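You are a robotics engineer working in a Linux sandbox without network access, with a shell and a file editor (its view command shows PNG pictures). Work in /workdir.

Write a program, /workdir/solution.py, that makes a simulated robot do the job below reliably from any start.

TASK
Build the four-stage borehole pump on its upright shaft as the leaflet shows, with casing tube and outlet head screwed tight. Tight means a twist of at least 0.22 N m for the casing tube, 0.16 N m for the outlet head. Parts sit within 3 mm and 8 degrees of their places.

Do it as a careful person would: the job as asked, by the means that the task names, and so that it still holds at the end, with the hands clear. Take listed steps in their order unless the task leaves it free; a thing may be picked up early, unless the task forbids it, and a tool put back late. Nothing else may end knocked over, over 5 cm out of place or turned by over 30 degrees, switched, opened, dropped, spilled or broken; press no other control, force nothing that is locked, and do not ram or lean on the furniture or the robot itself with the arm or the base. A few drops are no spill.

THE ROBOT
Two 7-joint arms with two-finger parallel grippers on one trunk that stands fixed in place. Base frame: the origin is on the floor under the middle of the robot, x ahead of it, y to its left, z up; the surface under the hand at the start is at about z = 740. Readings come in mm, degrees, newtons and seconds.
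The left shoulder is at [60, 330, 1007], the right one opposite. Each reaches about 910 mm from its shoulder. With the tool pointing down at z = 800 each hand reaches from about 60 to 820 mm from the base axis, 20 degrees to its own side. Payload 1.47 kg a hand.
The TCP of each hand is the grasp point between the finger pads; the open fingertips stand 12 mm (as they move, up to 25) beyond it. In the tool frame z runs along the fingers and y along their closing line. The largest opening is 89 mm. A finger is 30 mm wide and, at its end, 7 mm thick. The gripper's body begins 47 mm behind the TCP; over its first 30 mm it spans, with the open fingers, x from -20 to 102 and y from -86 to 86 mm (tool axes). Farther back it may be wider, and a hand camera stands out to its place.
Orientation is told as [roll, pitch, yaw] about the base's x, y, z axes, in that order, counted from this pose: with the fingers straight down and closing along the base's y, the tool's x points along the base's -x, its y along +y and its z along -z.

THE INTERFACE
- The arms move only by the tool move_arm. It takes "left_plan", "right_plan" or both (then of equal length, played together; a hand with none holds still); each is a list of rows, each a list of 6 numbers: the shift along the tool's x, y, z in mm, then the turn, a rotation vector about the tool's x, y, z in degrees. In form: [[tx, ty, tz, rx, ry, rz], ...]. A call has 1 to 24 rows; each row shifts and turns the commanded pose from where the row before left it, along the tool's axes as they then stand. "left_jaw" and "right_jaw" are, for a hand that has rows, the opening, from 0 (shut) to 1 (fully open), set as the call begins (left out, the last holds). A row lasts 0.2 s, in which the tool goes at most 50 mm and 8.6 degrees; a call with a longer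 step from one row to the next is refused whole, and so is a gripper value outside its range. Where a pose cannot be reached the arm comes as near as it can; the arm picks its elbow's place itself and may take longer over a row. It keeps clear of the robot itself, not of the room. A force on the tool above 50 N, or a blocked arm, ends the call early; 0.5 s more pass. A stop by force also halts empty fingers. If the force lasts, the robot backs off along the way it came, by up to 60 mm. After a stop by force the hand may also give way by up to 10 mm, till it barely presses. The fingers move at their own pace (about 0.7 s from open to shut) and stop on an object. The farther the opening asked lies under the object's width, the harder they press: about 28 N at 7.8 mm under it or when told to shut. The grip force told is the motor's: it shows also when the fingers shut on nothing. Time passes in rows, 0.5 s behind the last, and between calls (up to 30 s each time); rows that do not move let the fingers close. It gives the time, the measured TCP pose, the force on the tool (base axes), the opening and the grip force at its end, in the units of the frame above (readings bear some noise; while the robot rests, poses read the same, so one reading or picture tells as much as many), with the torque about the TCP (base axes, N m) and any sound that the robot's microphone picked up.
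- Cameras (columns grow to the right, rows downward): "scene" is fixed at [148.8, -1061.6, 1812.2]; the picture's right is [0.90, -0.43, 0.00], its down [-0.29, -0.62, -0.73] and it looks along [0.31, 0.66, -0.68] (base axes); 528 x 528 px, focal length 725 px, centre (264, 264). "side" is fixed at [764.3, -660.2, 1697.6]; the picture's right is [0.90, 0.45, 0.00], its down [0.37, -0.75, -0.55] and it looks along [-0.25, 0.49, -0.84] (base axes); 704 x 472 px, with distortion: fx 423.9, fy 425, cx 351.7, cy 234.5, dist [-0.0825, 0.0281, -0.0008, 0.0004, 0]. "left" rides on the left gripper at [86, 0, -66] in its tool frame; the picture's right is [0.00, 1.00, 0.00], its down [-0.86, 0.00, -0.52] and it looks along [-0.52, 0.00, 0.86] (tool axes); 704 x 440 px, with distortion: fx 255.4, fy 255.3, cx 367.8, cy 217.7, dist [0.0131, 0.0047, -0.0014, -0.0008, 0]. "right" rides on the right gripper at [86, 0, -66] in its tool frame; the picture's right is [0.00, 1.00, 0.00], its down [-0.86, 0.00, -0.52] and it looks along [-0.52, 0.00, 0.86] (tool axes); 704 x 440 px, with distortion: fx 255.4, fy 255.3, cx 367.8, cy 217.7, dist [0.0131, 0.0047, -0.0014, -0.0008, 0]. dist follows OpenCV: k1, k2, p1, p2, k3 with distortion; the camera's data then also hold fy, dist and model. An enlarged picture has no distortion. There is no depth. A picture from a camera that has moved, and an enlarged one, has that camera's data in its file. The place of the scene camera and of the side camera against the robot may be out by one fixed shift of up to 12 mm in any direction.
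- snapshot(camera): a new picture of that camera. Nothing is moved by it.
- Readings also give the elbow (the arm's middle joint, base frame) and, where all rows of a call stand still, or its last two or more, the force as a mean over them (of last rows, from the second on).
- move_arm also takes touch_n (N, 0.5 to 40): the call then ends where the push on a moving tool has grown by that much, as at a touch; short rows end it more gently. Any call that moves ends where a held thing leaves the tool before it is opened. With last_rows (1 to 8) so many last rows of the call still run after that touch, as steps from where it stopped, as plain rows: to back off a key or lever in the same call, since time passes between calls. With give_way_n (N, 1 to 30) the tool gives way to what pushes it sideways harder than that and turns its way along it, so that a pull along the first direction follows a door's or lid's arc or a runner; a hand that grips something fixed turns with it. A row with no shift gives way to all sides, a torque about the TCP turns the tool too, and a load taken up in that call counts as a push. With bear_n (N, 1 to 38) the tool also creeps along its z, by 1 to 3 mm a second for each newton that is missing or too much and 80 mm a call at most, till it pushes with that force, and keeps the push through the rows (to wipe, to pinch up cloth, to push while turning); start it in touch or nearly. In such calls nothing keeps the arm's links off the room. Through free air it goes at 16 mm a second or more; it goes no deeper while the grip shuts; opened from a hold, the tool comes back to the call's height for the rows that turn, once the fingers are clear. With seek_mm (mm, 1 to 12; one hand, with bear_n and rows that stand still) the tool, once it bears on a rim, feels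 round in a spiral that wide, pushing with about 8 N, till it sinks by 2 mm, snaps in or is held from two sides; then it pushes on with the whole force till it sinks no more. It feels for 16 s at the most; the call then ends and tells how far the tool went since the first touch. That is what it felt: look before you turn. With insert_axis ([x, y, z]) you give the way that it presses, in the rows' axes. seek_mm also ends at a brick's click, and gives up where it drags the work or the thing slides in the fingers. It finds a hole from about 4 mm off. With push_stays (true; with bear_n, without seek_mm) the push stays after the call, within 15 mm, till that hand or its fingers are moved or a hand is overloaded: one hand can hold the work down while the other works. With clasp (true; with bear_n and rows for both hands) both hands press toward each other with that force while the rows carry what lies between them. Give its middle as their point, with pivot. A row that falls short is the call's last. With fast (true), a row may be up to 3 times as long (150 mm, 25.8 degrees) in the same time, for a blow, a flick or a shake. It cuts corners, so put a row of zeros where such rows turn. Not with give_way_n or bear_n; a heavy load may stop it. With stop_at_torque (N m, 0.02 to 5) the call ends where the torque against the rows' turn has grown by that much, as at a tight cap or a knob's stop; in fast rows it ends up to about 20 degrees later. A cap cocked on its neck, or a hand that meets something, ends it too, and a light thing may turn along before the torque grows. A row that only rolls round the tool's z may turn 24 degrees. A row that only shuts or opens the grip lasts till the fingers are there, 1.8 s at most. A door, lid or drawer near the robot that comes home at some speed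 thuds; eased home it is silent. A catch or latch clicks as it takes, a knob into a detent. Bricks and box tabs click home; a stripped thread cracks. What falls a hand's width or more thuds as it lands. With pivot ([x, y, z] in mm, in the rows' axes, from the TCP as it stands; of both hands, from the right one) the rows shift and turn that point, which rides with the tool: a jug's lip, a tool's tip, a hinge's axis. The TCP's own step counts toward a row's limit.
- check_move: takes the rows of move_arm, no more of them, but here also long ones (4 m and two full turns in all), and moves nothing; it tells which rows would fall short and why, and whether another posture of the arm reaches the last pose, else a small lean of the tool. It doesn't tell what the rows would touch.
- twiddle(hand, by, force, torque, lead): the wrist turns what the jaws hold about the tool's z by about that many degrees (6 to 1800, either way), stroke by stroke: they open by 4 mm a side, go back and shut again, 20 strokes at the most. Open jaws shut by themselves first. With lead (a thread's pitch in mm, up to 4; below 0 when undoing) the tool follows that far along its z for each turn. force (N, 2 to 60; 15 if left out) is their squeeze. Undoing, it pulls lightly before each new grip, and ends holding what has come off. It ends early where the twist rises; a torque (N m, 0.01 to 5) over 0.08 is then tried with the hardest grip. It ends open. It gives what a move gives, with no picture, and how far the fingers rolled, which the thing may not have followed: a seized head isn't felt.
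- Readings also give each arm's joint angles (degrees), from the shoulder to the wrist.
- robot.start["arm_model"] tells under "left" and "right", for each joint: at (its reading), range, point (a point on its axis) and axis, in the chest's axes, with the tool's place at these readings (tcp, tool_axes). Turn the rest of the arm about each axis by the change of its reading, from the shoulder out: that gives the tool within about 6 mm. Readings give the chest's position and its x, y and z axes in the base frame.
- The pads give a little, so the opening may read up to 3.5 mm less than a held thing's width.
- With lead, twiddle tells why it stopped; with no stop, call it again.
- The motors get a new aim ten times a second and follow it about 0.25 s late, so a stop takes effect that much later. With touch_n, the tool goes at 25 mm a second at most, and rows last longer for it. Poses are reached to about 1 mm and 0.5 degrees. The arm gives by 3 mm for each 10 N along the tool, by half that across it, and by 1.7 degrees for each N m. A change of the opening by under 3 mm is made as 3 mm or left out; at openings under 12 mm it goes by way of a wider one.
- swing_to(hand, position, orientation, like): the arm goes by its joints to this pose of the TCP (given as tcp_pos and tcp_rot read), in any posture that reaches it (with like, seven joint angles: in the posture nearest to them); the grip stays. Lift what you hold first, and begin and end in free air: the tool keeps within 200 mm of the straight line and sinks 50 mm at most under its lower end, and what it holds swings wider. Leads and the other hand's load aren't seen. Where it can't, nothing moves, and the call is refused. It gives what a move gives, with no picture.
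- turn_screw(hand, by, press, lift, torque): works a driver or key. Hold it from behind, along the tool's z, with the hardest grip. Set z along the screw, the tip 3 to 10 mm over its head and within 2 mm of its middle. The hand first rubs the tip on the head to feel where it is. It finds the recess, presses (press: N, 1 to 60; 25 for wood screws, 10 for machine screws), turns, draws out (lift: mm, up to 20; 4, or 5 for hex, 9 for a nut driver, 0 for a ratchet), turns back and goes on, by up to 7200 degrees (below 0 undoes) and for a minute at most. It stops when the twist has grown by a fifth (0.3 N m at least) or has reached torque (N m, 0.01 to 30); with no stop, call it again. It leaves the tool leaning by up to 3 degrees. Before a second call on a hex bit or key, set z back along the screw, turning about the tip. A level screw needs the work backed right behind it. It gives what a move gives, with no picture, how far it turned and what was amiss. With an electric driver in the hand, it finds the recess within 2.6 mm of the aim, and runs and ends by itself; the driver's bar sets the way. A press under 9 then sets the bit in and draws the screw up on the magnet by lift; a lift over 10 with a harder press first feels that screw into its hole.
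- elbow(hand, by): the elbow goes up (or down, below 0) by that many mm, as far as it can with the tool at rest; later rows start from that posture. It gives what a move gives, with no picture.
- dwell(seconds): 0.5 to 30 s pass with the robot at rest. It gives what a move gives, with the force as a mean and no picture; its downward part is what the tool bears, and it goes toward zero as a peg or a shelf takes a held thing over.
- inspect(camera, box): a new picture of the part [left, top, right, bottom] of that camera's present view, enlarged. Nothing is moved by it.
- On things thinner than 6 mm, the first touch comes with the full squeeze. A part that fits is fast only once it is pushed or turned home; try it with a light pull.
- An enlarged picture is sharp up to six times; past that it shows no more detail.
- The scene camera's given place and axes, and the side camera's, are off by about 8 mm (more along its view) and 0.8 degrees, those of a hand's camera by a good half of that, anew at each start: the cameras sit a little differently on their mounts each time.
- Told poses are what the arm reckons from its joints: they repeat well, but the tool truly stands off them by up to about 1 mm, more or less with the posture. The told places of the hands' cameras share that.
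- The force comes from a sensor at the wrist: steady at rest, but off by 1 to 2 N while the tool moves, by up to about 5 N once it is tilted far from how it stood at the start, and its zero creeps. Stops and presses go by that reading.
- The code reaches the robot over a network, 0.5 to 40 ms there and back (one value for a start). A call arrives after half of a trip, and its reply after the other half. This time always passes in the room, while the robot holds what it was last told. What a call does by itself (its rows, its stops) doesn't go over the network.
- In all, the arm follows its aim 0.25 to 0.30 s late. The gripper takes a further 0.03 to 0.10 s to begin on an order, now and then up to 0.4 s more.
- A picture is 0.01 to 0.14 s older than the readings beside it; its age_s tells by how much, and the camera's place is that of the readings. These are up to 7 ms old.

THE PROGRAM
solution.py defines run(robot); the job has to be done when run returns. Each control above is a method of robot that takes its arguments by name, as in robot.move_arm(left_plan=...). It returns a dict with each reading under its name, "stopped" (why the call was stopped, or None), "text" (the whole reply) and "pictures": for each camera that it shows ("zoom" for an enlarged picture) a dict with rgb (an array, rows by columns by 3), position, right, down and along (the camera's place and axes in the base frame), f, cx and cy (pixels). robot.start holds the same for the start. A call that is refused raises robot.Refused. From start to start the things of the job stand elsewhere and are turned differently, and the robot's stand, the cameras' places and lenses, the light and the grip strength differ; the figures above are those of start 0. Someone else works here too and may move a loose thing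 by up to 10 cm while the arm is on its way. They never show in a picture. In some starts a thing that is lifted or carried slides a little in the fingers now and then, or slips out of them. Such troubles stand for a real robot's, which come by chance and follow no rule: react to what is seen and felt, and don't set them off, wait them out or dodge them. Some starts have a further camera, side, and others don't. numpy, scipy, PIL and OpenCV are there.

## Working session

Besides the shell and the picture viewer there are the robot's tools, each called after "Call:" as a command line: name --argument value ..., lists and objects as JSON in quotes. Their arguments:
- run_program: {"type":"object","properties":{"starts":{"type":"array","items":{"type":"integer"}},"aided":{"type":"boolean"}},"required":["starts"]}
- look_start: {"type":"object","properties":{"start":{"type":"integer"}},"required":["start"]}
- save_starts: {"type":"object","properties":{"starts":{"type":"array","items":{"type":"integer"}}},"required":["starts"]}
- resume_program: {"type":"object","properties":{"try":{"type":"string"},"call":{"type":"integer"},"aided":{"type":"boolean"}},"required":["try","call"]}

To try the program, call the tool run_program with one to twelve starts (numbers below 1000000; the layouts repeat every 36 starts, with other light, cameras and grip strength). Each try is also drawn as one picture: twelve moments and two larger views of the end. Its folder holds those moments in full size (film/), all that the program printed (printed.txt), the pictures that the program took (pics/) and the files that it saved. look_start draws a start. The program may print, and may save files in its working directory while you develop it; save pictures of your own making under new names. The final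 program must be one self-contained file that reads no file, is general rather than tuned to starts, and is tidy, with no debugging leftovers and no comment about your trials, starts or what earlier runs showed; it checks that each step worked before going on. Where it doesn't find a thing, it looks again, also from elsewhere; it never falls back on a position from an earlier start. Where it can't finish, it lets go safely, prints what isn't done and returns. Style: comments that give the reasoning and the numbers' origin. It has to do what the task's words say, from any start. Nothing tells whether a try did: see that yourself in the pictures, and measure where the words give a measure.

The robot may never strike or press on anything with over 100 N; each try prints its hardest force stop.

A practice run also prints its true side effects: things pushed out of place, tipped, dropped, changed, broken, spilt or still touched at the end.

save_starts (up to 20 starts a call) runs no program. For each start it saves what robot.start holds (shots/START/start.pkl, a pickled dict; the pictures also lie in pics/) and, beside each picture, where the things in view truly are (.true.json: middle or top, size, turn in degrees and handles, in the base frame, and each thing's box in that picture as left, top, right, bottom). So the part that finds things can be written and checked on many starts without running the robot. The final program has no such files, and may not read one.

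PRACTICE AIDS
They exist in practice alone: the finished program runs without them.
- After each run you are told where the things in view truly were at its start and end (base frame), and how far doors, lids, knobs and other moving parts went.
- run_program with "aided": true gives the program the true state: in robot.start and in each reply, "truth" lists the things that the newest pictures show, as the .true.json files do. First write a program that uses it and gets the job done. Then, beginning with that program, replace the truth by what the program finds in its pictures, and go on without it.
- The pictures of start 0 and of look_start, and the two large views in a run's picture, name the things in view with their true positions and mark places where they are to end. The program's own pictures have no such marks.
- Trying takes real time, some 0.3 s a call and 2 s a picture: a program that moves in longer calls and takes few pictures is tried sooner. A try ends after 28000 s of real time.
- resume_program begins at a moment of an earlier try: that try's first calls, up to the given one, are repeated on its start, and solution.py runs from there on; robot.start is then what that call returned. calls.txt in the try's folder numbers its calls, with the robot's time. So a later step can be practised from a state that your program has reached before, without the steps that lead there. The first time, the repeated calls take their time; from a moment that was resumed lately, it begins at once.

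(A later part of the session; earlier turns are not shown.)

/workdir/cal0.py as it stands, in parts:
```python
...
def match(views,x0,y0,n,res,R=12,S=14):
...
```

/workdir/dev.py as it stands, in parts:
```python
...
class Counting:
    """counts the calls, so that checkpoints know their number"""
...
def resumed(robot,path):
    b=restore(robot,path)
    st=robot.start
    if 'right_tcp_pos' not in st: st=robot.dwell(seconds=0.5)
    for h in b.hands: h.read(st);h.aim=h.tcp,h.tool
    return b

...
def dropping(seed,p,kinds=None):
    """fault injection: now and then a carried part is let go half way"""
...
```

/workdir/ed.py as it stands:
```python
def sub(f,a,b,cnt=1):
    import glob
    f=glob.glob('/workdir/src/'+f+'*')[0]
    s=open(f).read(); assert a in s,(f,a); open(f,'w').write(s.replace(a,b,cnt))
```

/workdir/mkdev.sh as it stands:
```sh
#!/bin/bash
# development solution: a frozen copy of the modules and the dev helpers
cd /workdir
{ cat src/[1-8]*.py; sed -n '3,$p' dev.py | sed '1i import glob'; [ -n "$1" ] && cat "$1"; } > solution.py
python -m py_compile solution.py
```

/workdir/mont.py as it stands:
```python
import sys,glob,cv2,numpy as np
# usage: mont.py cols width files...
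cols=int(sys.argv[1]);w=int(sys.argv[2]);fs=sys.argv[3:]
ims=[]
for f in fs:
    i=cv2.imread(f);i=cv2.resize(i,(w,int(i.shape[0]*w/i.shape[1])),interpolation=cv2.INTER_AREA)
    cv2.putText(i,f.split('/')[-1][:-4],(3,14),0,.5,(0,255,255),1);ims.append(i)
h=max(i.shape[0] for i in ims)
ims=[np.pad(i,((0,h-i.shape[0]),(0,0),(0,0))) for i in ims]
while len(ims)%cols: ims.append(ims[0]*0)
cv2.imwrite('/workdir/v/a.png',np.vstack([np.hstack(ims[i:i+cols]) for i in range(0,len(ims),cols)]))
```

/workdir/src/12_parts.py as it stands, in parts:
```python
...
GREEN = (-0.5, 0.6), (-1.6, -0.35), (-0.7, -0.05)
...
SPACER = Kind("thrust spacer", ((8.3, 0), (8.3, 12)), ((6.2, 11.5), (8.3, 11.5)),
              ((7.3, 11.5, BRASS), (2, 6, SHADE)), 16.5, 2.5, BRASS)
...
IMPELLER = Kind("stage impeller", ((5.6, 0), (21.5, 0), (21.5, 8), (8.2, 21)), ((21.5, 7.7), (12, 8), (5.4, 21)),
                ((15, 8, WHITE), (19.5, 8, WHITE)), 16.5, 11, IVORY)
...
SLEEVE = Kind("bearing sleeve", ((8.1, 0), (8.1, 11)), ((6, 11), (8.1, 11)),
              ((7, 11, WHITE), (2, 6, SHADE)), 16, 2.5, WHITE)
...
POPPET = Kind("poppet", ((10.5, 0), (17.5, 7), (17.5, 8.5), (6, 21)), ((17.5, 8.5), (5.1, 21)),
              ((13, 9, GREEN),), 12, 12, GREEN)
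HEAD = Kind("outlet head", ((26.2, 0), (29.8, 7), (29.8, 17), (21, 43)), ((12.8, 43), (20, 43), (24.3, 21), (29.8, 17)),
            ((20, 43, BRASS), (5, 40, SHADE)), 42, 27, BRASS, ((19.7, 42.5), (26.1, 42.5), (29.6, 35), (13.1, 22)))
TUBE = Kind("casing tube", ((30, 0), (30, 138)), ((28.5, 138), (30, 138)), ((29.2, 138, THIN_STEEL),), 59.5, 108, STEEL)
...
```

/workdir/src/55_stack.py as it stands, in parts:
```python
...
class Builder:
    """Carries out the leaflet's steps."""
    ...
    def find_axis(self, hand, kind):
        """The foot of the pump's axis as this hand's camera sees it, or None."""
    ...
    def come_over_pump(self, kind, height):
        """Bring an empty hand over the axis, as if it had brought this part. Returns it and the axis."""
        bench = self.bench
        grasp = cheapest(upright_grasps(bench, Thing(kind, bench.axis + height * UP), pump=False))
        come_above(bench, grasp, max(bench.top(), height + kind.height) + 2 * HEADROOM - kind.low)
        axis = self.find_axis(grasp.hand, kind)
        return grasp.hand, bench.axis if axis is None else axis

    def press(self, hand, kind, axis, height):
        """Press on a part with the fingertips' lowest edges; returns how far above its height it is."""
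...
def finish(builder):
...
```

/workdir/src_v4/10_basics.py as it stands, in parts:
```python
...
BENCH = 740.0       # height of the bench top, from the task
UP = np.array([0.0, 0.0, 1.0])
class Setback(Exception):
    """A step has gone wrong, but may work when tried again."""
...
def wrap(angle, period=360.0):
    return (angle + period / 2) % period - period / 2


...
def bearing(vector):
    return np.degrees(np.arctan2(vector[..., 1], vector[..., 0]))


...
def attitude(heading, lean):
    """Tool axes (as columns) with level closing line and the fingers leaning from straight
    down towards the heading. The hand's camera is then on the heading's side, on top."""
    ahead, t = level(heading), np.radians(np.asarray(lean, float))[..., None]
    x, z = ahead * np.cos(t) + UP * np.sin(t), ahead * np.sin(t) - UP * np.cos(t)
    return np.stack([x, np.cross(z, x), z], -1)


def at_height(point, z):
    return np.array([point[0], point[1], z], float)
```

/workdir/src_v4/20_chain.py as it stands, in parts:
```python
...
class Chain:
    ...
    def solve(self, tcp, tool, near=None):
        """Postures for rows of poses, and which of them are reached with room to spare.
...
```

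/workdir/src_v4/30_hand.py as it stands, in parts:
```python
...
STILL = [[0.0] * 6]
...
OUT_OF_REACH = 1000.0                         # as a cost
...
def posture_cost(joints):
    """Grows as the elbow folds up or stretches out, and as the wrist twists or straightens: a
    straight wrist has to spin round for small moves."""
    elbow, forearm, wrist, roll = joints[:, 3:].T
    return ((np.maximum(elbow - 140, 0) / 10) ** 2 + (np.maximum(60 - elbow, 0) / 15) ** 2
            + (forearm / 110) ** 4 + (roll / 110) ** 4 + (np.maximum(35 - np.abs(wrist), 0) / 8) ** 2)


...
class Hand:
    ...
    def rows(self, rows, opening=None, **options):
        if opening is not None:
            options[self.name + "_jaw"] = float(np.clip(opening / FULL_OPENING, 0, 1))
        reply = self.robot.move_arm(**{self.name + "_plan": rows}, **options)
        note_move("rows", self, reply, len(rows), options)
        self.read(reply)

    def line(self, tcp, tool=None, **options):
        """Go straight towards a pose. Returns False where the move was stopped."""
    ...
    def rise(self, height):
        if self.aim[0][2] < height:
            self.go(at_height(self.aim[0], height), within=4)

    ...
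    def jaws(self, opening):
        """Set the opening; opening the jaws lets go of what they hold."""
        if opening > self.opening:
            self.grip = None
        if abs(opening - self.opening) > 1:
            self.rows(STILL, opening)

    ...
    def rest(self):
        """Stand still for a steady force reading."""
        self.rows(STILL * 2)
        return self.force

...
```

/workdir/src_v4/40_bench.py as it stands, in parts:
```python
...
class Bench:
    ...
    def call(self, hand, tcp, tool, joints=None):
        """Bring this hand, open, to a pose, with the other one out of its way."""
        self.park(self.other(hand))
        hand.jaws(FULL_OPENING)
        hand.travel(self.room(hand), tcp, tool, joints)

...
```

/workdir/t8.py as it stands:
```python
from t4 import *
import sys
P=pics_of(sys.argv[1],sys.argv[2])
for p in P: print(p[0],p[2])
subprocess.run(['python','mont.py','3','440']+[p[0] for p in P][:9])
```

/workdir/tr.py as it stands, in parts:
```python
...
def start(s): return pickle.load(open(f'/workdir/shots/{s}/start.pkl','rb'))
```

```bash
cd /workdir && for k in "strainer ring" "thrust spacer" "stage cup" "stage impeller" "stage diffuser" "bearing sleeve" "bearing spider" "valve seat" poppet "casing tube" "outlet head"; do echo "$k: press" $(grep -h "pressed $k" runs/060*/log.txt | awk '{print $NF}') ; done; grep -c "NOT SHOWN" runs/060*/log.txt; grep -A42 "^PUT bearing sleeve" runs/060_start51/log.txt | cut -c1-200;  python t8.py runs/060_start51 "picture .* (89[0-9]\.[0-9]+)\] (20|16)" | tail -12
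```

```text
strainer ring: press -0.42 -0.42 -1.81 -1.82
thrust spacer: press 1.0 0.07 2.18 0.57
stage cup: press 0.7 0.41 0.5 0.71
stage impeller: press 0.04 0.36 1.14 0.46
stage diffuser: press 1.01 0.61 0.5 0.91
bearing sleeve: press -0.63 -4.43 -0.55 0.07
bearing spider: press 1.74 0.01
valve seat: press 1.03 0.61
poppet: press 2.83 1.3
casing tube: press -0.1 -0.21
outlet head: press 0.01 -0.18
runs/060_start51/log.txt:0
runs/060_start53/log.txt:1
PUT bearing sleeve 147.4 0.3
  rows left 434 671.6 1 {'left_jaw': 0.2713963963963964} tcp [565.5, -103.1, 918.4] err [0.0, 0.0, -0.1] j [2, 36, 36, 95, 32, 41, -90] F [0.3, -0.2, 0.0] w 24.4  
  rows left 435 672.3 1 {} tcp [565.3, -103.2, 946.7] err [-0.2, -0.1, -1.0] j [2, 33, 36, 94, 31, 44, -87] F [0.1, -0.2, -0.5] w 24.4  
  rows left 436 673.3 1 {'left_jaw': 1.0} tcp [565.7, -95.5, 947.4] err [-0.83, -0.33, -0.3] j [1, 32, 37, 95, 32, 44, -88] F [0.1, -0.3, -0.2] w 88.8  
  picture left [562.25, -112.07, 898.4] 20.1
  placed [0.41, -0.19, 0.0] 0.93
  rows left 438 674.1 1 {} tcp [565.9, -95.5, 947.5] err [-0.63, -0.33, -0.2] j [1, 32, 37, 95, 32, 44, -88] F [0.2, -0.3, -0.1] w 88.8  
  rows left 439 675.4 1 {'left_jaw': 0.2702702702702703} tcp [563.5, -105.4, 947.5] err [0.48, 0.2, -0.2] j [2, 33, 36, 94, 31, 43, -87] F [0.3, -0.1, -0.1] w 23.7  
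  rows left 440 676.2 1 {'touch_n': 6.0} tcp [562.5, -105.3, 941.8] err [-0.52, 0.3, 0.07] j [2, 33, 37, 95, 31, 43, -88] F [0.1, -0.2, -0.2] w 23.7  
  rows left 441 677.2 1 {'left_jaw': 0.15202702702702703} tcp [563.1, -105.6, 941.4] err [0.08, 0.0, -0.33] j [2, 34, 37, 94, 31, 43, -87] F [0.1, -0.2, -0.2] w 13.6  
  rows left 442 679.0 1 {'touch_n': 6.0} tcp [563.8, -105.9, 926.1] err [0.78, -0.3, 21.37] j [2, 35, 37, 95, 31, 41, -89] F [0.3, -0.3, -0.2] w 13.6 TOUCH 
  pressed bearing sleeve True -0.63
  rows left 443 680.3 1 {'left_jaw': 0.3153153153153153} tcp [562.5, -105.8, 930.4] err [-1.3, 0.1, 0.3] j [2, 35, 37, 95, 31, 42, -88] F [0.4, -0.3, -0.2] w 27.6  
  rows left 444 681.1 1 {} tcp [562.7, -105.3, 966.5] err [-1.1, 0.6, -0.5] j [2, 32, 37, 93, 30, 46, -85] F [0.3, -0.1, -0.4] w 27.6  
  rows left 445 682.6 1 {'left_jaw': 1.0} tcp [563.2, -105.3, 967.0] err [-0.6, 0.6, -0.0] j [2, 32, 37, 93, 30, 46, -85] F [0.2, -0.2, -0.2] w 88.3  
  rows left 446 683.9 3 {} tcp [563.5, -106.0, 1050.0] err [-0.3, -0.1, 0.0] j [2, 28, 37, 85, 28, 55, -78] F [0.4, 0.0, -0.1] w 88.3  
  swing left 447 687.7 3.7 tcp [556.6, -111.8, 1049.8] err [-0.23, 0.22, -0.2] j [60, 20, -10, 90, -43, 53, 81] F [0.1, -0.1, 0.3] w 88.3  
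  rows left 448 688.9 3 {} tcp [557.3, -111.9, 966.5] err [0.47, 0.12, -0.28] j [62, 25, -14, 97, -47, 44, 89] F [0.1, -0.2, 0.3] w 88.3  
  picture left [565.18, -110.92, 897.0] 15
  axis left [-4.04, 0.0, 0.0] -29.63 0.28
  rows left 450 689.8 1 {} tcp [557.2, -111.9, 966.8] err [0.37, 0.12, 0.02] j [62, 25, -14, 97, -47, 44, 89] F [0.0, -0.1, 0.4] w 88.3  
  rows left 451 691.1 1 {'left_jaw': 0.2702702702702703} tcp [558.3, -112.6, 966.7] err [-0.42, -0.83, -0.08] j [62, 25, -14, 96, -47, 44, 89] F [0.2, 0.0, 0.4] w 24.4  
  rows left 452 692.7 1 {'touch_n': 6.0} tcp [558.5, -112.0, 940.8] err [-0.22, -0.23, -0.93] j [62, 27, -14, 98, -49, 42, 92] F [0.0, -0.2, 0.3] w 24.4  
  rows left 453 693.7 1 {'left_jaw': 0.15202702702702703} tcp [558.5, -111.8, 942.3] err [-0.22, -0.03, 0.57] j [62, 27, -14, 98, -49, 42, 92] F [0.0, -0.1, 0.4] w 13.1  
  rows left 454 695.5 1 {'touch_n': 6.0} tcp [558.7, -111.9, 922.3] err [-0.02, -0.13, 17.57] j [62, 28, -14, 98, -50, 40, 94] F [0.0, -0.1, 0.0] w 13.1 TOUCH 
  pressed bearing sleeve True -4.43
  rows left 455 696.2 1 {'left_jaw': 0.3153153153153153} tcp [558.9, -112.1, 927.5] err [0.2, -0.2, 1.2] j [62, 28, -14, 98, -50, 40, 93] F [-0.1, -0.2, 0.3] w 28.3  
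  rows left 456 697.2 1 {} tcp [558.4, -111.4, 958.3] err [-0.3, 0.5, 1.2] j [62, 26, -14, 97, -48, 43, 90] F [0.1, 0.0, 0.1] w 28.3  
  rows left 457 697.9 1 {'left_jaw': 1.0} tcp [550.8, -112.9, 958.4] err [0.03, 0.06, 1.3] j [62, 25, -14, 98, -48, 44, 91] F [0.2, -0.4, 0.2] w 88.8  
  picture left [565.18, -110.92, 898.4] 20.1
  placed [-1.04, 0.33, 0.0] 0.37
CHECKPOINT 15fi 458
TAKE bearing spider [598.19, 41.99, 740.0] [0.0, 0.0, 1.0] right heading -30.0 lean 44.0 70 1.07
  swing left 459 701.0 0.34 tcp [379.5, 449.8, 1100.2] err [-0.5, -0.2, 0.2] j [-20, -39, 0, 134, 0, 70, 0] F [0.0, -0.3, 0.4] w 88.8  
  swing right 460 704.5 0.53 tcp [592.5, 44.2, 949.8] err [-0.01, -1.07, -0.06] j [65, 31, -23, 90, -39, 56, 97] F [0.2, 0.5, 0.2] w 88.3  
  picture right [598.19, 41.99, 758.5] 43
  faces 0.92 0.62
  located [0.74, -0.15, 0.0] 0.92 True
  picture right [598.94, 41.84, 758.5] 110
  rows right 463 706.9 3 {'right_jaw': 0.7882882882882883} tcp [593.7, 45.5, 847.3] err [0.45, 0.38, 0.84] j [64, 40, -23, 93, -41, 46, 106] F [0.7, 0.9, 0.2] w 69.7  
  rows right 464 710.5 2 {'touch_n': 6.0} tcp [593.3, 45.5, 771.8] err [0.05, 0.38, 0.34] j [64, 49, -23, 92, -42, 41, 112] F [0.5, 0.6, 0.3] w 69.7  
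  picture right [598.94, 41.84, 758.5] 37
  located [-0.4, 0.0, 0.0] 0.88 True
runs/060_start51/pics/483_zoom.png picture left [562.25, -112.07, 898.4] 20.1
runs/060_start51/pics/505_zoom.png picture left [565.18, -110.92, 898.4] 20.1
runs/060_start51/pics/517_zoom.png picture right [565.18, -110.92, 898.4] 16.1
runs/060_start51/pics/563_zoom.png picture right [565.18, -110.92, 898.4] 16.1
runs/060_start51/pics/608_zoom.png picture right [565.18, -110.92, 898.4] 16.1
runs/060_start51/pics/652_zoom.png picture right [565.18, -110.92, 898.4] 16.1
runs/060_start51/pics/696_zoom.png picture right [565.18, -110.92, 898.4] 16.1
runs/060_start51/pics/741_zoom.png picture right [565.18, -110.92, 898.4] 16.1
runs/060_start51/pics/784_zoom.png picture left [565.18, -110.92, 898.4] 16.1
runs/060_start51/pics/829_zoom.png picture right [565.18, -110.92, 898.4] 16.1
runs/060_start51/pics/872_zoom.png picture left [565.18, -110.92, 898.4] 16.1
runs/060_start51/pics/916_zoom.png picture left [565.18, -110.92, 898.4] 16.1
```

```bash
cd /workdir && P=runs/060_start51/pics; python mont.py 3 440 $P/483_zoom.png $(ls $P/49[0-9]_zoom.png | tail -1) $P/505_zoom.png $P/517_zoom.png $P/563_zoom.png $P/784_zoom.png; grep -B14 "NOT SHOWN" runs/060_start53/log.txt | cut -c1-150 | grep -v rows
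```

```text
  swing right 578 853.8 1.42 tcp [556.8, 39.8, 979.7] err [0.46, -0.88, 0.44] j [52, 14, -8, 110, -54, 40, 90] F [0.3, -0.2, 1.0] w 88.9  
  picture right [562.84, 39.83, 903.0] 35
  axis right [3.0, -1.41, 0.0] -30.37 0.41
  pressed valve seat True 0.61
  picture right [562.84, 39.83, 912.8] 39
  placed [3.93, -0.26, 0.0] 0.87
NOT SHOWN
```

View /workdir/v/a.png

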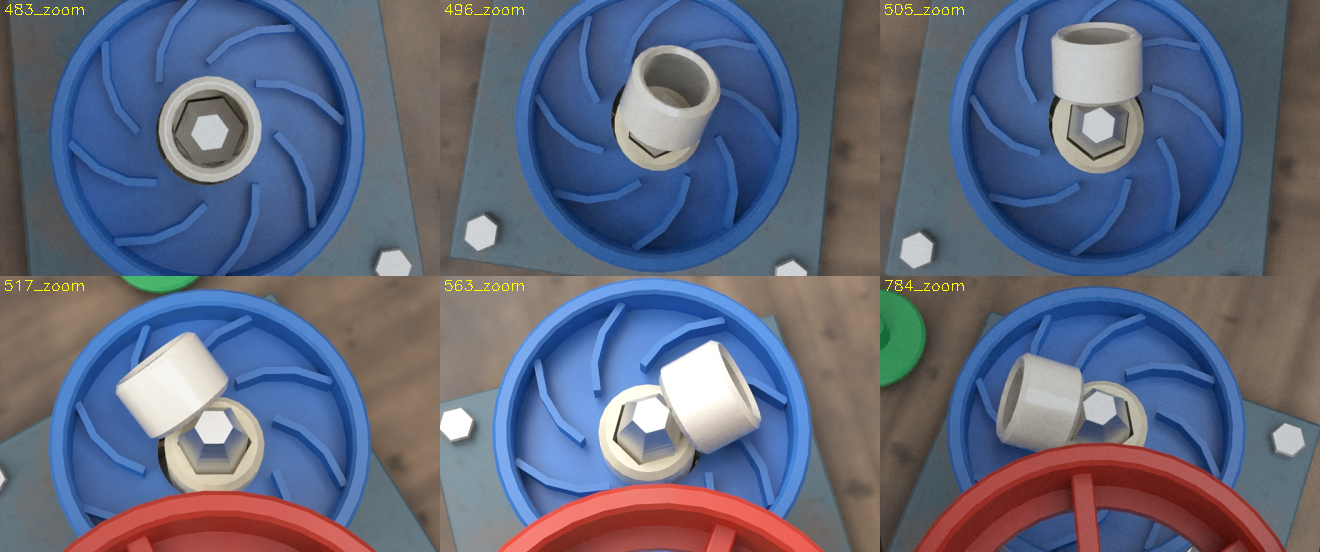

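```bash
cd /workdir && python - <<'E'
import glob,re,collections,numpy as np
P=collections.defaultdict(list);A=collections.defaultdict(list);H=collections.defaultdict(list)
for f in sorted(glob.glob('runs/05[1-9]*/log.txt')+glob.glob('runs/060*/log.txt')):
    k=None
    for l in open(f):
        m=re.match(r'TAKE ([a-z ]+) \[',l)
        if m:k=m[1]
        if l.startswith('  placed'): P[k].append((float(l.split()[-1]),np.hypot(*eval(re.search(r'\[.*\]',l)[0])[:2])))
        if l.startswith('  axis'): A[k].append((float(l.split()[-1]),np.hypot(*eval(re.search(r'\[.*\]',l)[0])[:2])))
        if l.startswith('  held'): H[k].append((float(l.split()[-1]),np.hypot(*eval(re.search(r'\[.*\]',l)[0])[:2])))
np.set_printoptions(precision=2,suppress=True,linewidth=200)
for n,D in (('placed',P),('axis',A),('held',H)):
    print(n)
    for k,v in D.items():
        v=np.array(v);print(f'  {k!s:16}',len(v),np.sort(v[:,0])[:4],np.median(v[:,0]),' off',np.sort(v[:,1])[-3:])
E
for f in runs/03[01]*/log.txt runs/04[5]*/log.txt runs/05[1689]*/log.txt runs/060*/log.txt; do awk -v f=$f '/^TAKE/{t=$2" "$3;n=0;r=0} /^  shut/{r=0} /^  rows/{r++;last=$5" "$6} /^LOST/{print f,t,"rows after shut:",r,last,$3,$4,$5}' $f; done | cut -c6-130
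```

```text
placed
  strainer ring    23 [0.96 0.96 0.96 0.96] 0.97  off [1.05 1.24 1.53]
  thrust spacer    23 [0.4  0.44 0.44 0.44] 0.48  off [1.28 1.44 1.49]
  stage cup        74 [0.76 0.78 0.78 0.79] 0.86  off [1.47 1.47 1.5 ]
  stage impeller   74 [0.59 0.61 0.61 0.62] 0.72  off [0.84 0.95 1.09]
  stage diffuser   74 [0.8  0.8  0.81 0.81] 0.87  off [1.23 1.37 1.52]
  bearing sleeve   21 [0.37 0.84 0.87 0.87] 0.9  off [0.94 1.09 1.97]
  bearing spider   19 [0.82 0.83 0.83 0.85] 0.88  off [1.1  1.25 1.56]
  valve seat       19 [0.81 0.82 0.83 0.83] 0.84  off [1.28 1.69 3.94]
  poppet           19 [0.95 0.95 0.95 0.95] 0.96  off [1.17 1.47 1.64]
  casing tube      22 [0.91 0.94 0.94 0.94] 0.96  off [2.04 2.13 2.22]
  outlet head      16 [0.73 0.76 0.76 0.77] 0.785  off [0.45 1.02 1.8 ]
axis
  strainer ring    43 [0.95 0.95 0.95 0.95] 0.96  off [2.17 2.48 2.87]
  thrust spacer    26 [0.93 0.96 0.96 0.96] 0.975  off [2.16 2.31 2.67]
  stage cup        77 [0.94 0.94 0.94 0.94] 0.97  off [2.51 2.59 2.7 ]
  stage impeller   77 [0.92 0.94 0.95 0.95] 0.97  off [2.45 2.6  2.7 ]
  stage diffuser   82 [0.79 0.79 0.8  0.81] 0.97  off [2.56 2.58 2.85]
  bearing sleeve   23 [0.28 0.85 0.9  0.91] 0.95  off [2.37 3.15 4.04]
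  bearing spider   31 [0.24 0.25 0.3  0.38] 0.89  off [3.24 3.26 3.49]
  valve seat       21 [0.41 0.41 0.43 0.62] 0.66  off [2.26 2.52 3.31]
  poppet           21 [0.53 0.55 0.59 0.59] 0.61  off [2.94 3.59 3.95]
  casing tube      28 [0.6  0.66 0.7  0.7 ] 0.76  off [3.01 3.15 4.11]
  outlet head      31 [0.32 0.43 0.52 0.56] 0.67  off [3.91 4.21 5.17]
  None             11 [0.85 0.88 0.88 0.9 ] 0.92  off [1.49 1.7  1.84]
held
  strainer ring    25 [0.51 0.52 0.53 0.6 ] 0.79  off [1.65 1.84 2.46]
  thrust spacer    21 [0.87 0.88 0.9  0.91] 0.92  off [1.84 2.1  2.73]
  stage cup        73 [0.62 0.63 0.63 0.64] 0.7  off [2.24 2.33 2.56]
  stage impeller   75 [0.36 0.55 0.61 0.62] 0.69  off [2.46 2.48 3.1 ]
  stage diffuser   77 [0.76 0.82 0.83 0.84] 0.89  off [2.39 2.5  2.55]
  bearing sleeve   20 [0.55 0.59 0.71 0.78] 0.85  off [2.28 2.72 3.07]
  bearing spider   28 [0.73 0.74 0.74 0.76] 0.8  off [1.86 2.28 2.36]
  valve seat       18 [0.62 0.68 0.69 0.71] 0.76  off [2.15 2.58 2.91]
  poppet           18 [0.83 0.85 0.87 0.9 ] 0.925  off [1.28 1.5  1.74]
  casing tube      21 [0.59 0.61 0.61 0.62] 0.68  off [1.35 1.63 1.88]
  outlet head      25 [0.65 0.67 0.67 0.67] 0.73  off [1.53 2.1  2.12]
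030_start1/log.txt stage diffuser rows after shut: 1 5 {} [692.8, -19.2, 912.8]
031_start4/log.txt valve seat rows after shut: 2 11 {} [675.8, 161.9, 952.1]
031_start9/log.txt outlet head rows after shut: 1 6 {} [693.7, -470.6, 910.8]
045_start12/log.txt poppet [714.4, rows after shut: 3 1 {} [605.5, 37.1, 966.0]
045_start12/log.txt outlet head rows after shut: 1 6 {} [809.0, -216.6, 1000.4]
045_start4/log.txt stage cup rows after shut: 1 5 {} [489.3, 259.9, 887.6]
045_start4/log.txt bearing spider rows after shut: 2 6 {} [609.3, 74.6, 947.1]
045_start9/log.txt valve seat rows after shut: 2 8 {} [481.5, -38.7, 948.7]
045_start9/log.txt outlet head rows after shut: 8 4 {} [678.4, -207.4, 867.1]
045_start9/log.txt casing tube rows after shut: 1 6 {} [392.8, -64.5, 1015.4]
051_start5/log.txt casing tube rows after shut: 1 6 {} [394.5, 99.6, 1048.2]
051_start8/log.txt casing tube rows after shut: 1 6 {} [390.4, -19.5, 1011.4]
056_start14/log.txt stage diffuser rows after shut: 2 6 {} [564.2, 138.9, 945.2]
058_start12/log.txt stage diffuser rows after shut: 1 5 {} [809.0, -110.9, 948.9]
058_start12/log.txt outlet head rows after shut: 1 6 {} [809.4, -216.6, 968.5]
058_start14/log.txt strainer ring rows after shut: 1 5 {} [580.8, 404.5, 905.3]
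058_start19/log.txt casing tube rows after shut: 2 17 {} [504.7, -262.3, 999.8]
060_start53/log.txt casing tube rows after shut: 1 6 {} [564.5, -320.5, 1028.9]
```

```bash
cd /workdir && tail -12 runs/058_start0/log.txt | cut -c1-150; tail -3 runs/058_start0/calls.txt; ls runs/058_start0/*.pkl | tail -12 | tr '\n' ' '; grep -h SCREWED runs/05[1689]*/log.txt runs/060*/log.txt | awk '{print $2,$4}' | sort | tr '\n' ' '
cat > e12.py <<'E'

def run(robot):
    """measures the twist that tube and head hold"""
    b=resumed(robot,'/workdir/runs/058_start0/ck_20ti_*.pkl')
    bench=b.bench
    for kind,z in ((HEAD,174.5+43+8),(TUBE,160)):
        tcp=bench.axis+z*UP
        tools = attitude(np.arange(-180.0, 180, 5), np.zeros(72))
        if kind is TUBE: tcp=bench.axis+(47.5+138-2)*UP
        choices=[]
        for hand in b.hands:
            joints, reached = hand.chain.solve(np.tile(tcp, (len(tools), 1)), tools)
            costs = posture_cost(joints) + (joints[:, 6] / 20) ** 2 + OUT_OF_REACH * ~reached
            choices.append((costs.min(), hand, tools[costs.argmin()], joints[costs.argmin()]))
        _, hand, tool, joints = min(choices, key=lambda choice: choice[0])
        bench.call(hand, tcp + 80 * UP, tool, hand.chain.solve(tcp + 80 * UP, tool, joints)[0][0])
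        hand.line(tcp,touch_n=6.,opening=85)
        hand.rest();t0=hand.torque.copy()
        hand.jaws(0);hand.rest()
        a0=bearing(hand.tool[:,1]);o=[]
        for i in range(12):
            hand.rows([[0,0,0,0,0,1.0]]+STILL*2)
            o.append((round(float(wrap(a0-bearing(hand.tool[:,1]))),1),round(float((hand.torque-t0)[2]),3)))
            if abs(o[-1][1])>0.4: break
        print(kind.name,hand.opening,o)
        hand.jaws(88);hand.rise(hand.tcp[2]+80)
E
./mkdev.sh e12.py
```

```text
CHECKPOINT 20ti 407
  swing right 408 702.4 0.78 tcp [567.2, -60.3, 1029.5] err [0.54, -0.34, -0.1] j [28, 20, 1, 81, 0, 79, -2] F [-0.3, -0.6, 0.1] w 88.8  
  rows right 409 705.3 2 {'touch_n': 6.0, 'right_jaw': 0.6981981981981982} tcp [566.7, -59.9, 969.7] err [0.04, 0.06, 0.1] j [27, 20, 1, 90, -1, 70, -
  twiddle right 410 756.4 720.0 tcp [565.1, -60.0, 966.9] err [-1.56, -0.04, -2.7] j [21, 20, 9, 91, -3, 69, 1] F [0.0, -0.4, 0.1] w 63.3  
  twiddle right 411 792.2 343.0 tcp [565.1, -59.9, 965.4] err [0.0, 0.1, -1.5] j [19, 20, 11, 92, -4, 68, -4] F [-0.3, -0.4, 0.1] w 62.7 the twist at 
  EVENT 792.2 [565.1, -59.9, 965.4] the twist at the wrist rose to the torque asked for []
SCREWED outlet head 1063.0 the twist at the wrist rose to the torque asked for
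  rows right 412 793.4 1 {'right_jaw': 1.0} tcp [565.1, -60.0, 965.4] err [0.0, -0.1, 0.0] j [19, 20, 11, 92, -4, 68, -4] F [-0.1, -0.5, 0.1] w 88.8  
  rows right 413 794.3 2 {} tcp [564.6, -59.8, 1025.0] err [-0.5, 0.1, -0.4] j [19, 19, 11, 84, -4, 77, -4] F [0.1, -0.5, -0.8] w 88.8  
  rows right 414 795.1 1 {'right_jaw': 1.0} tcp [564.9, -59.9, 1025.4] err [-0.2, 0.0, 0.0] j [19, 19, 11, 84, -4, 77, -4] F [-0.1, -0.4, -0.1] w 88.8
  rows left 415 795.9 1 {'left_jaw': 1.0} tcp [380.0, 450.1, 1099.4] err [0.0, 0.1, -0.6] j [-20, -39, 0, 134, 0, 70, 0] F [-0.4, 0.2, -0.4] w 88.5  
  swing right 416 798.6 0.71 tcp [381.0, -449.6, 1100.4] err [1.0, 0.4, 0.4] j [-20, -38, 0, 133, 0, 71, 0] F [-0.3, -0.7, -0.2] w 88.8  
414 795.1 s move_arm
415 795.9 s move_arm
416 798.6 s swing_to
runs/058_start0/ck_19fi_390.pkl runs/058_start0/ck_19ti_384.pkl runs/058_start0/ck_1fi_45.pkl runs/058_start0/ck_20ti_407.pkl runs/058_start0/ck_2fi_62.pkl runs/058_start0/ck_3fi_80.pkl runs/058_start0/ck_4fi_98.pkl runs/058_start0/ck_5fi_116.pkl runs/058_start0/ck_6fi_135.pkl runs/058_start0/ck_7fi_154.pkl runs/058_start0/ck_8fi_172.pkl runs/058_start0/ck_9fi_190.pkl casing 1018.0 casing 1019.0 casing 1020.0 casing 1020.0 casing 1020.0 casing 1030.0 casing 1030.0 casing 1040.0 casing 1066.0 casing 1072.0 casing 1072.0 casing 1072.0 casing 1072.0 casing 1072.0 casing 1073.0 casing 1073.0 casing 1620.0 casing 1970.0 casing 2160.0 outlet 1018.0 outlet 1019.0 outlet 1020.0 outlet 1020.0 outlet 1030.0 outlet 1030.0 outlet 1031.0 outlet 1062.0 outlet 1062.0 outlet 1063.0 outlet 1063.0 outlet 1063.0 outlet 1063.0 
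```

Call:
resume_program --try "058_start0" --call 417

```text
refused: call: 1 to 416 in that try
```

Call:
resume_program --try "058_start0" --call 416

```text
start 0: the program ran to its end; ended at 834 s after 25 calls; force stops 0; side effects: none; picture: runs/061_start0/film.png
truly, at the start (base frame, mm): strainer ring middle [465.0, -4.0, 753.0], turned -54.0 degrees; thrust spacer middle [765.0, 145.0, 746.0], turned -2.0 degrees; stage cup middle [673.0, -111.0, 748.0], turned 96.0 degrees; stage impeller middle [682.0, -193.0, 750.0], turned 100.0 degrees; stage diffuser middle [410.0, -97.0, 746.0], turned 165.0 degrees; stage cup middle [636.0, 167.0, 748.0], turned -103.0 degrees; stage impeller middle [660.0, -33.0, 750.0], turned 37.0 degrees; stage diffuser middle [787.0, -406.0, 746.0], turned -4.0 degrees; stage cup middle [337.0, 139.0, 748.0], turned 57.0 degrees; stage impeller middle [500.0, -272.0, 750.0], turned 70.0 degrees; stage diffuser middle [770.0, -204.0, 746.0], turned 54.0 degrees; stage cup middle [665.0, 263.0, 748.0], turned -99.0 degrees; stage impeller middle [367.0, -234.0, 750.0], turned 150.0 degrees; stage diffuser middle [554.0, -164.0, 746.0], turned -37.0 degrees; bearing sleeve middle [457.0, 83.0, 745.0], turned -76.0 degrees; bearing spider middle [718.0, 349.0, 749.0], turned -159.0 degrees
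truly, at the end (base frame, mm): strainer ring middle [566.0, -61.0, 775.0], turned -54.0 degrees; thrust spacer middle [565.0, -60.0, 794.0], turned -12.0 degrees; stage cup middle [566.0, -60.0, 827.0], turned 93.0 degrees; stage impeller middle [565.0, -60.0, 833.0], turned 150.0 degrees; stage diffuser middle [565.0, -60.0, 881.0], turned 176.0 degrees; stage cup middle [565.0, -60.0, 805.0], turned -122.0 degrees; stage impeller middle [565.0, -60.0, 855.0], turned 30.0 degrees; stage diffuser middle [566.0, -60.0, 816.0], turned 13.0 degrees; stage cup middle [565.0, -60.0, 871.0], turned 27.0 degrees; stage impeller middle [565.0, -60.0, 811.0], turned 91.0 degrees; stage diffuser middle [566.0, -60.0, 838.0], turned 54.0 degrees; stage cup middle [565.0, -60.0, 849.0], turned -130.0 degrees; stage impeller middle [565.0, -60.0, 877.0], turned 150.0 degrees; stage diffuser middle [565.0, -60.0, 860.0], turned -47.0 degrees; bearing sleeve middle [565.0, -60.0, 893.0], turned -96.0 degrees; bearing spider middle [565.0, -60.0, 894.0], turned 172.0 degrees
outlet head 41.7 [(0.5, 0.26), (1.4, 0.27), (2.5, 0.29), (3.4, 0.29), (4.3, 0.28), (5.3, 0.29), (6.6, 0.29), (7.5, 0.29), (8.4, 0.37), (9.1, 0.55)]
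casing tube 59.7 [(0.0, 0.47)]
```

```bash
cd /workdir && for f in runs/05[1-9]*/log.txt runs/060*/log.txt; do awk -v f=$f '/^TAKE/{t=$2" "$3} /^  held/{h=1} /^CHECKPOINT|^SETBACK/{h=0} /^  axis/{if ($NF<0.62 && t!="bearing spider") print f,t,(h?"held":"empty"),$0}' $f; done | cut -c6-130
```

```text
051_start10/log.txt poppet [531.5, held   axis left [0.07, 1.63, 0.0] -30.0 0.61
051_start5/log.txt outlet head empty   axis right [3.26, -2.67, 0.0] 30.0 0.52
051_start6/log.txt poppet [657.01, held   axis right [-1.52, -1.11, 0.0] 30.0 0.59
051_start6/log.txt outlet head empty   axis left [0.96, -1.19, 0.0] 30.0 0.56
051_start8/log.txt poppet [502.0, held   axis right [1.96, -0.22, 0.0] 30.0 0.61
053_start3/log.txt poppet [635.5, held   axis left [0.89, 0.85, 0.0] 30.37 0.55
053_start7/log.txt poppet [688.91, held   axis left [1.11, 1.19, 0.0] -30.0 0.61
054_start8/log.txt outlet head held   axis left [-2.37, 0.67, 0.0] 30.0 0.61
054_start8/log.txt outlet head empty   axis left [3.52, -3.78, 0.0] 30.0 0.43
058_start11/log.txt outlet head empty   axis right [-0.52, 0.07, 0.0] -29.63 0.58
058_start12/log.txt poppet [714.31, held   axis left [0.44, 1.15, 0.0] 29.26 0.59
058_start16/log.txt poppet [566.42, held   axis right [1.56, -1.0, 0.0] 29.63 0.61
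058_start19/log.txt poppet [442.32, held   axis right [1.56, 0.85, 0.0] -30.0 0.61
059_start0/log.txt valve seat empty   axis left [2.19, 0.15, 0.0] -30.0 0.43
059_start0/log.txt poppet [467.41, held   axis right [0.07, 1.93, 0.0] -30.0 0.61
059_start0/log.txt poppet [640.59, held   axis right [0.44, 1.78, 0.0] -30.0 0.61
059_start17/log.txt valve seat empty   axis right [1.11, -0.85, 0.0] 30.0 0.41
059_start17/log.txt poppet [433.61, held   axis left [-1.22, -2.52, 0.0] 30.0 0.59
059_start17/log.txt poppet [560.44, held   axis right [0.81, -0.19, 0.0] 30.0 0.53
060_start51/log.txt bearing sleeve held   axis left [-4.04, 0.0, 0.0] -29.63 0.28
060_start53/log.txt valve seat held   axis right [3.0, -1.41, 0.0] -30.37 0.41
060_start53/log.txt casing tube held   axis right [3.15, 0.07, 0.0] -30.37 0.6
060_start53/log.txt outlet head held   axis right [3.7, 1.26, 0.0] -30.37 0.32
```

```bash
cd /workdir && grep -h "  axis" runs/060_start51/log.txt | tail -11 | awk '{print $NF}' | tr '\n' ' ' && python - <<'E'
from ed import sub
sub('55',"""            hand, axis = self.come_over_pump(kind, height)
            excess = self.press(hand, kind, axis, height)
        else:""","""            hand, axis = self.come_over_pump(kind, height), bench.axis
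            excess = self.press(hand, kind, height)
        else:""")
sub('55',"excess = self.press(hand, kind, axis, height)\n        hand.rise","excess = self.press(hand, kind, height)\n        hand.rise")
sub('55',"""        if axis is None:
            raise Setback("the pump's axis does not show")
""","")
sub('55','''sees it, or None."""
        axis = self.bench.axis''','''sees it."""
        axis = self.bench.axis''')
sub('55',"guide.foot, (3, 3, 0))","guide.foot, (4, 4, 0))")
sub('55',"start, (3, 3, 0, 30))","start, (4, 4, 0, 30))")
sub('55',"""        return at_height(seen, BENCH) if score > 0.5 else None
""","""        if score < 0.45:
            raise Setback("the pump's axis does not show")
        # Each sighting has its pose's error of a millimetre or two; their mean is better than the map.
        self.bench.axis = axis + at_height(seen - axis, 0) / 3
        return at_height(seen, BENCH)
""")
sub('55','''as if it had brought this part. Returns it and the axis."""''','''as if it had brought this part, and return it."""''')
sub('55',"""        axis = self.find_axis(grasp.hand, kind)
        return grasp.hand, bench.axis if axis is None else axis
""","""        return grasp.hand
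""")
sub('55',"def press(self, hand, kind, axis, height):","def press(self, hand, kind, height):")
sub('55',"""        radius, face, _ = kind.bands[0]
""","""        if kind in (SLEEVE, POPPET):
            return 0.0                        # a press could flick these off, and a picture tells enough
        radius, face, _ = kind.bands[0]
""")
sub('55',"goal = axis + (height + face) * UP - edge","goal = self.bench.axis + (height + face) * UP - edge")
sub('55',"""        return score > 0.35 and np.linalg.norm((foot - home)[:2]) < 2.5
""","""        # The shaft's tip hides half of the spacer.
        return score > (0.3 if kind is SPACER else 0.5) and np.linalg.norm((foot - home)[:2]) < 3
""")
sub('55',"""        hand, axis = self.come_over_pump(kind, height)
        tool = hand.aim[1]
        tcp = axis + (height""","""        hand = self.come_over_pump(kind, height)
        tool = hand.aim[1]
        tcp = bench.axis + (height""")
sub('12',"((13, 9, GREEN),)","((12, 8.5, GREEN),)")
E
grep -n "def fit(self)" -A32 src/55_stack.py
```

```text
0.28 0.38 0.46 0.3 0.48 0.44 0.4 0.24 0.39 0.25 0.41 68:    def fit(self):
69-        """Put the next part on the pump."""
70-        bench = self.bench
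71-        kind, height = STEPS[len(bench.stack)]
72-        if bench.missing()[kind] and not (bench.visits(bench.axis) and (bench.all_of(kind) or bench.fresh_traces(kind))):
73-            # A part that left the fingers and is not on the bench may have gone down the shaft.
74-            hand, axis = self.come_over_pump(kind, height), bench.axis
75-            excess = self.press(hand, kind, height)
76-        else:
77-            hand = self.fetch(kind)
78-            axis = self.bring_over(hand, height)
79-            excess = self.lower(hand, axis, height)
80-            if kind is HEAD and excess < -THREAD_TRAVEL / 2:
81-                self.reject(1, "the head finds no thread, so the tube is upside down")
82-                self.clear_hands()
83-                return
84-            hand.jaws(hand.opening + 8)
85-            if abs(excess) > SEATED:
86-                excess = self.press(hand, kind, height)
87-        hand.rise(hand.tcp[2] + bench.top() + HEADROOM - height - max(excess, 0))
88-        if excess < -ABSENT:
89-            raise Setback("it is not in its place")
90-        placed = excess < SEATED and self.shows_in_place(hand, kind, axis + height * UP)
91-        bench.stack.append((kind, height if placed else height + excess))
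92-        self.loose = kind in TIGHT
93-        if not placed:
94-            self.reject(1, f"the {kind.name} has not gone home")
95-
96-    def reject(self, count, why):
97-        print(why.capitalize())
98-        note("REJECT", count, why)
99-        self.unwanted = count
100-
```

```bash
cd /workdir && python - <<'E'
from ed import sub
sub('55',"""        # The shaft's tip hides half of the spacer.
        return score > (0.3 if kind is SPACER else 0.5) and np.linalg.norm((foot - home)[:2]) < 3
""","""        # The shaft hides half of the spacer, and some of an impeller.
        return score > {SPACER: 0.3, IMPELLER: 0.45}.get(kind, 0.6) and np.linalg.norm((foot - home)[:2]) < 3
""")
E
cat > e10.py <<'E'

def run(robot):
    dropping(int(abs(robot.start['right_tcp_pos'][0]*10+robot.start['pictures']['right']['rgb'][::9,::9].sum()))%100000,0.04,{TUBE:0.12,HEAD:0.15})
    robot = Counting(robot)
    finish(Builder(robot))
E
./mkdev.sh e10.py
```

```text
(no output)
```

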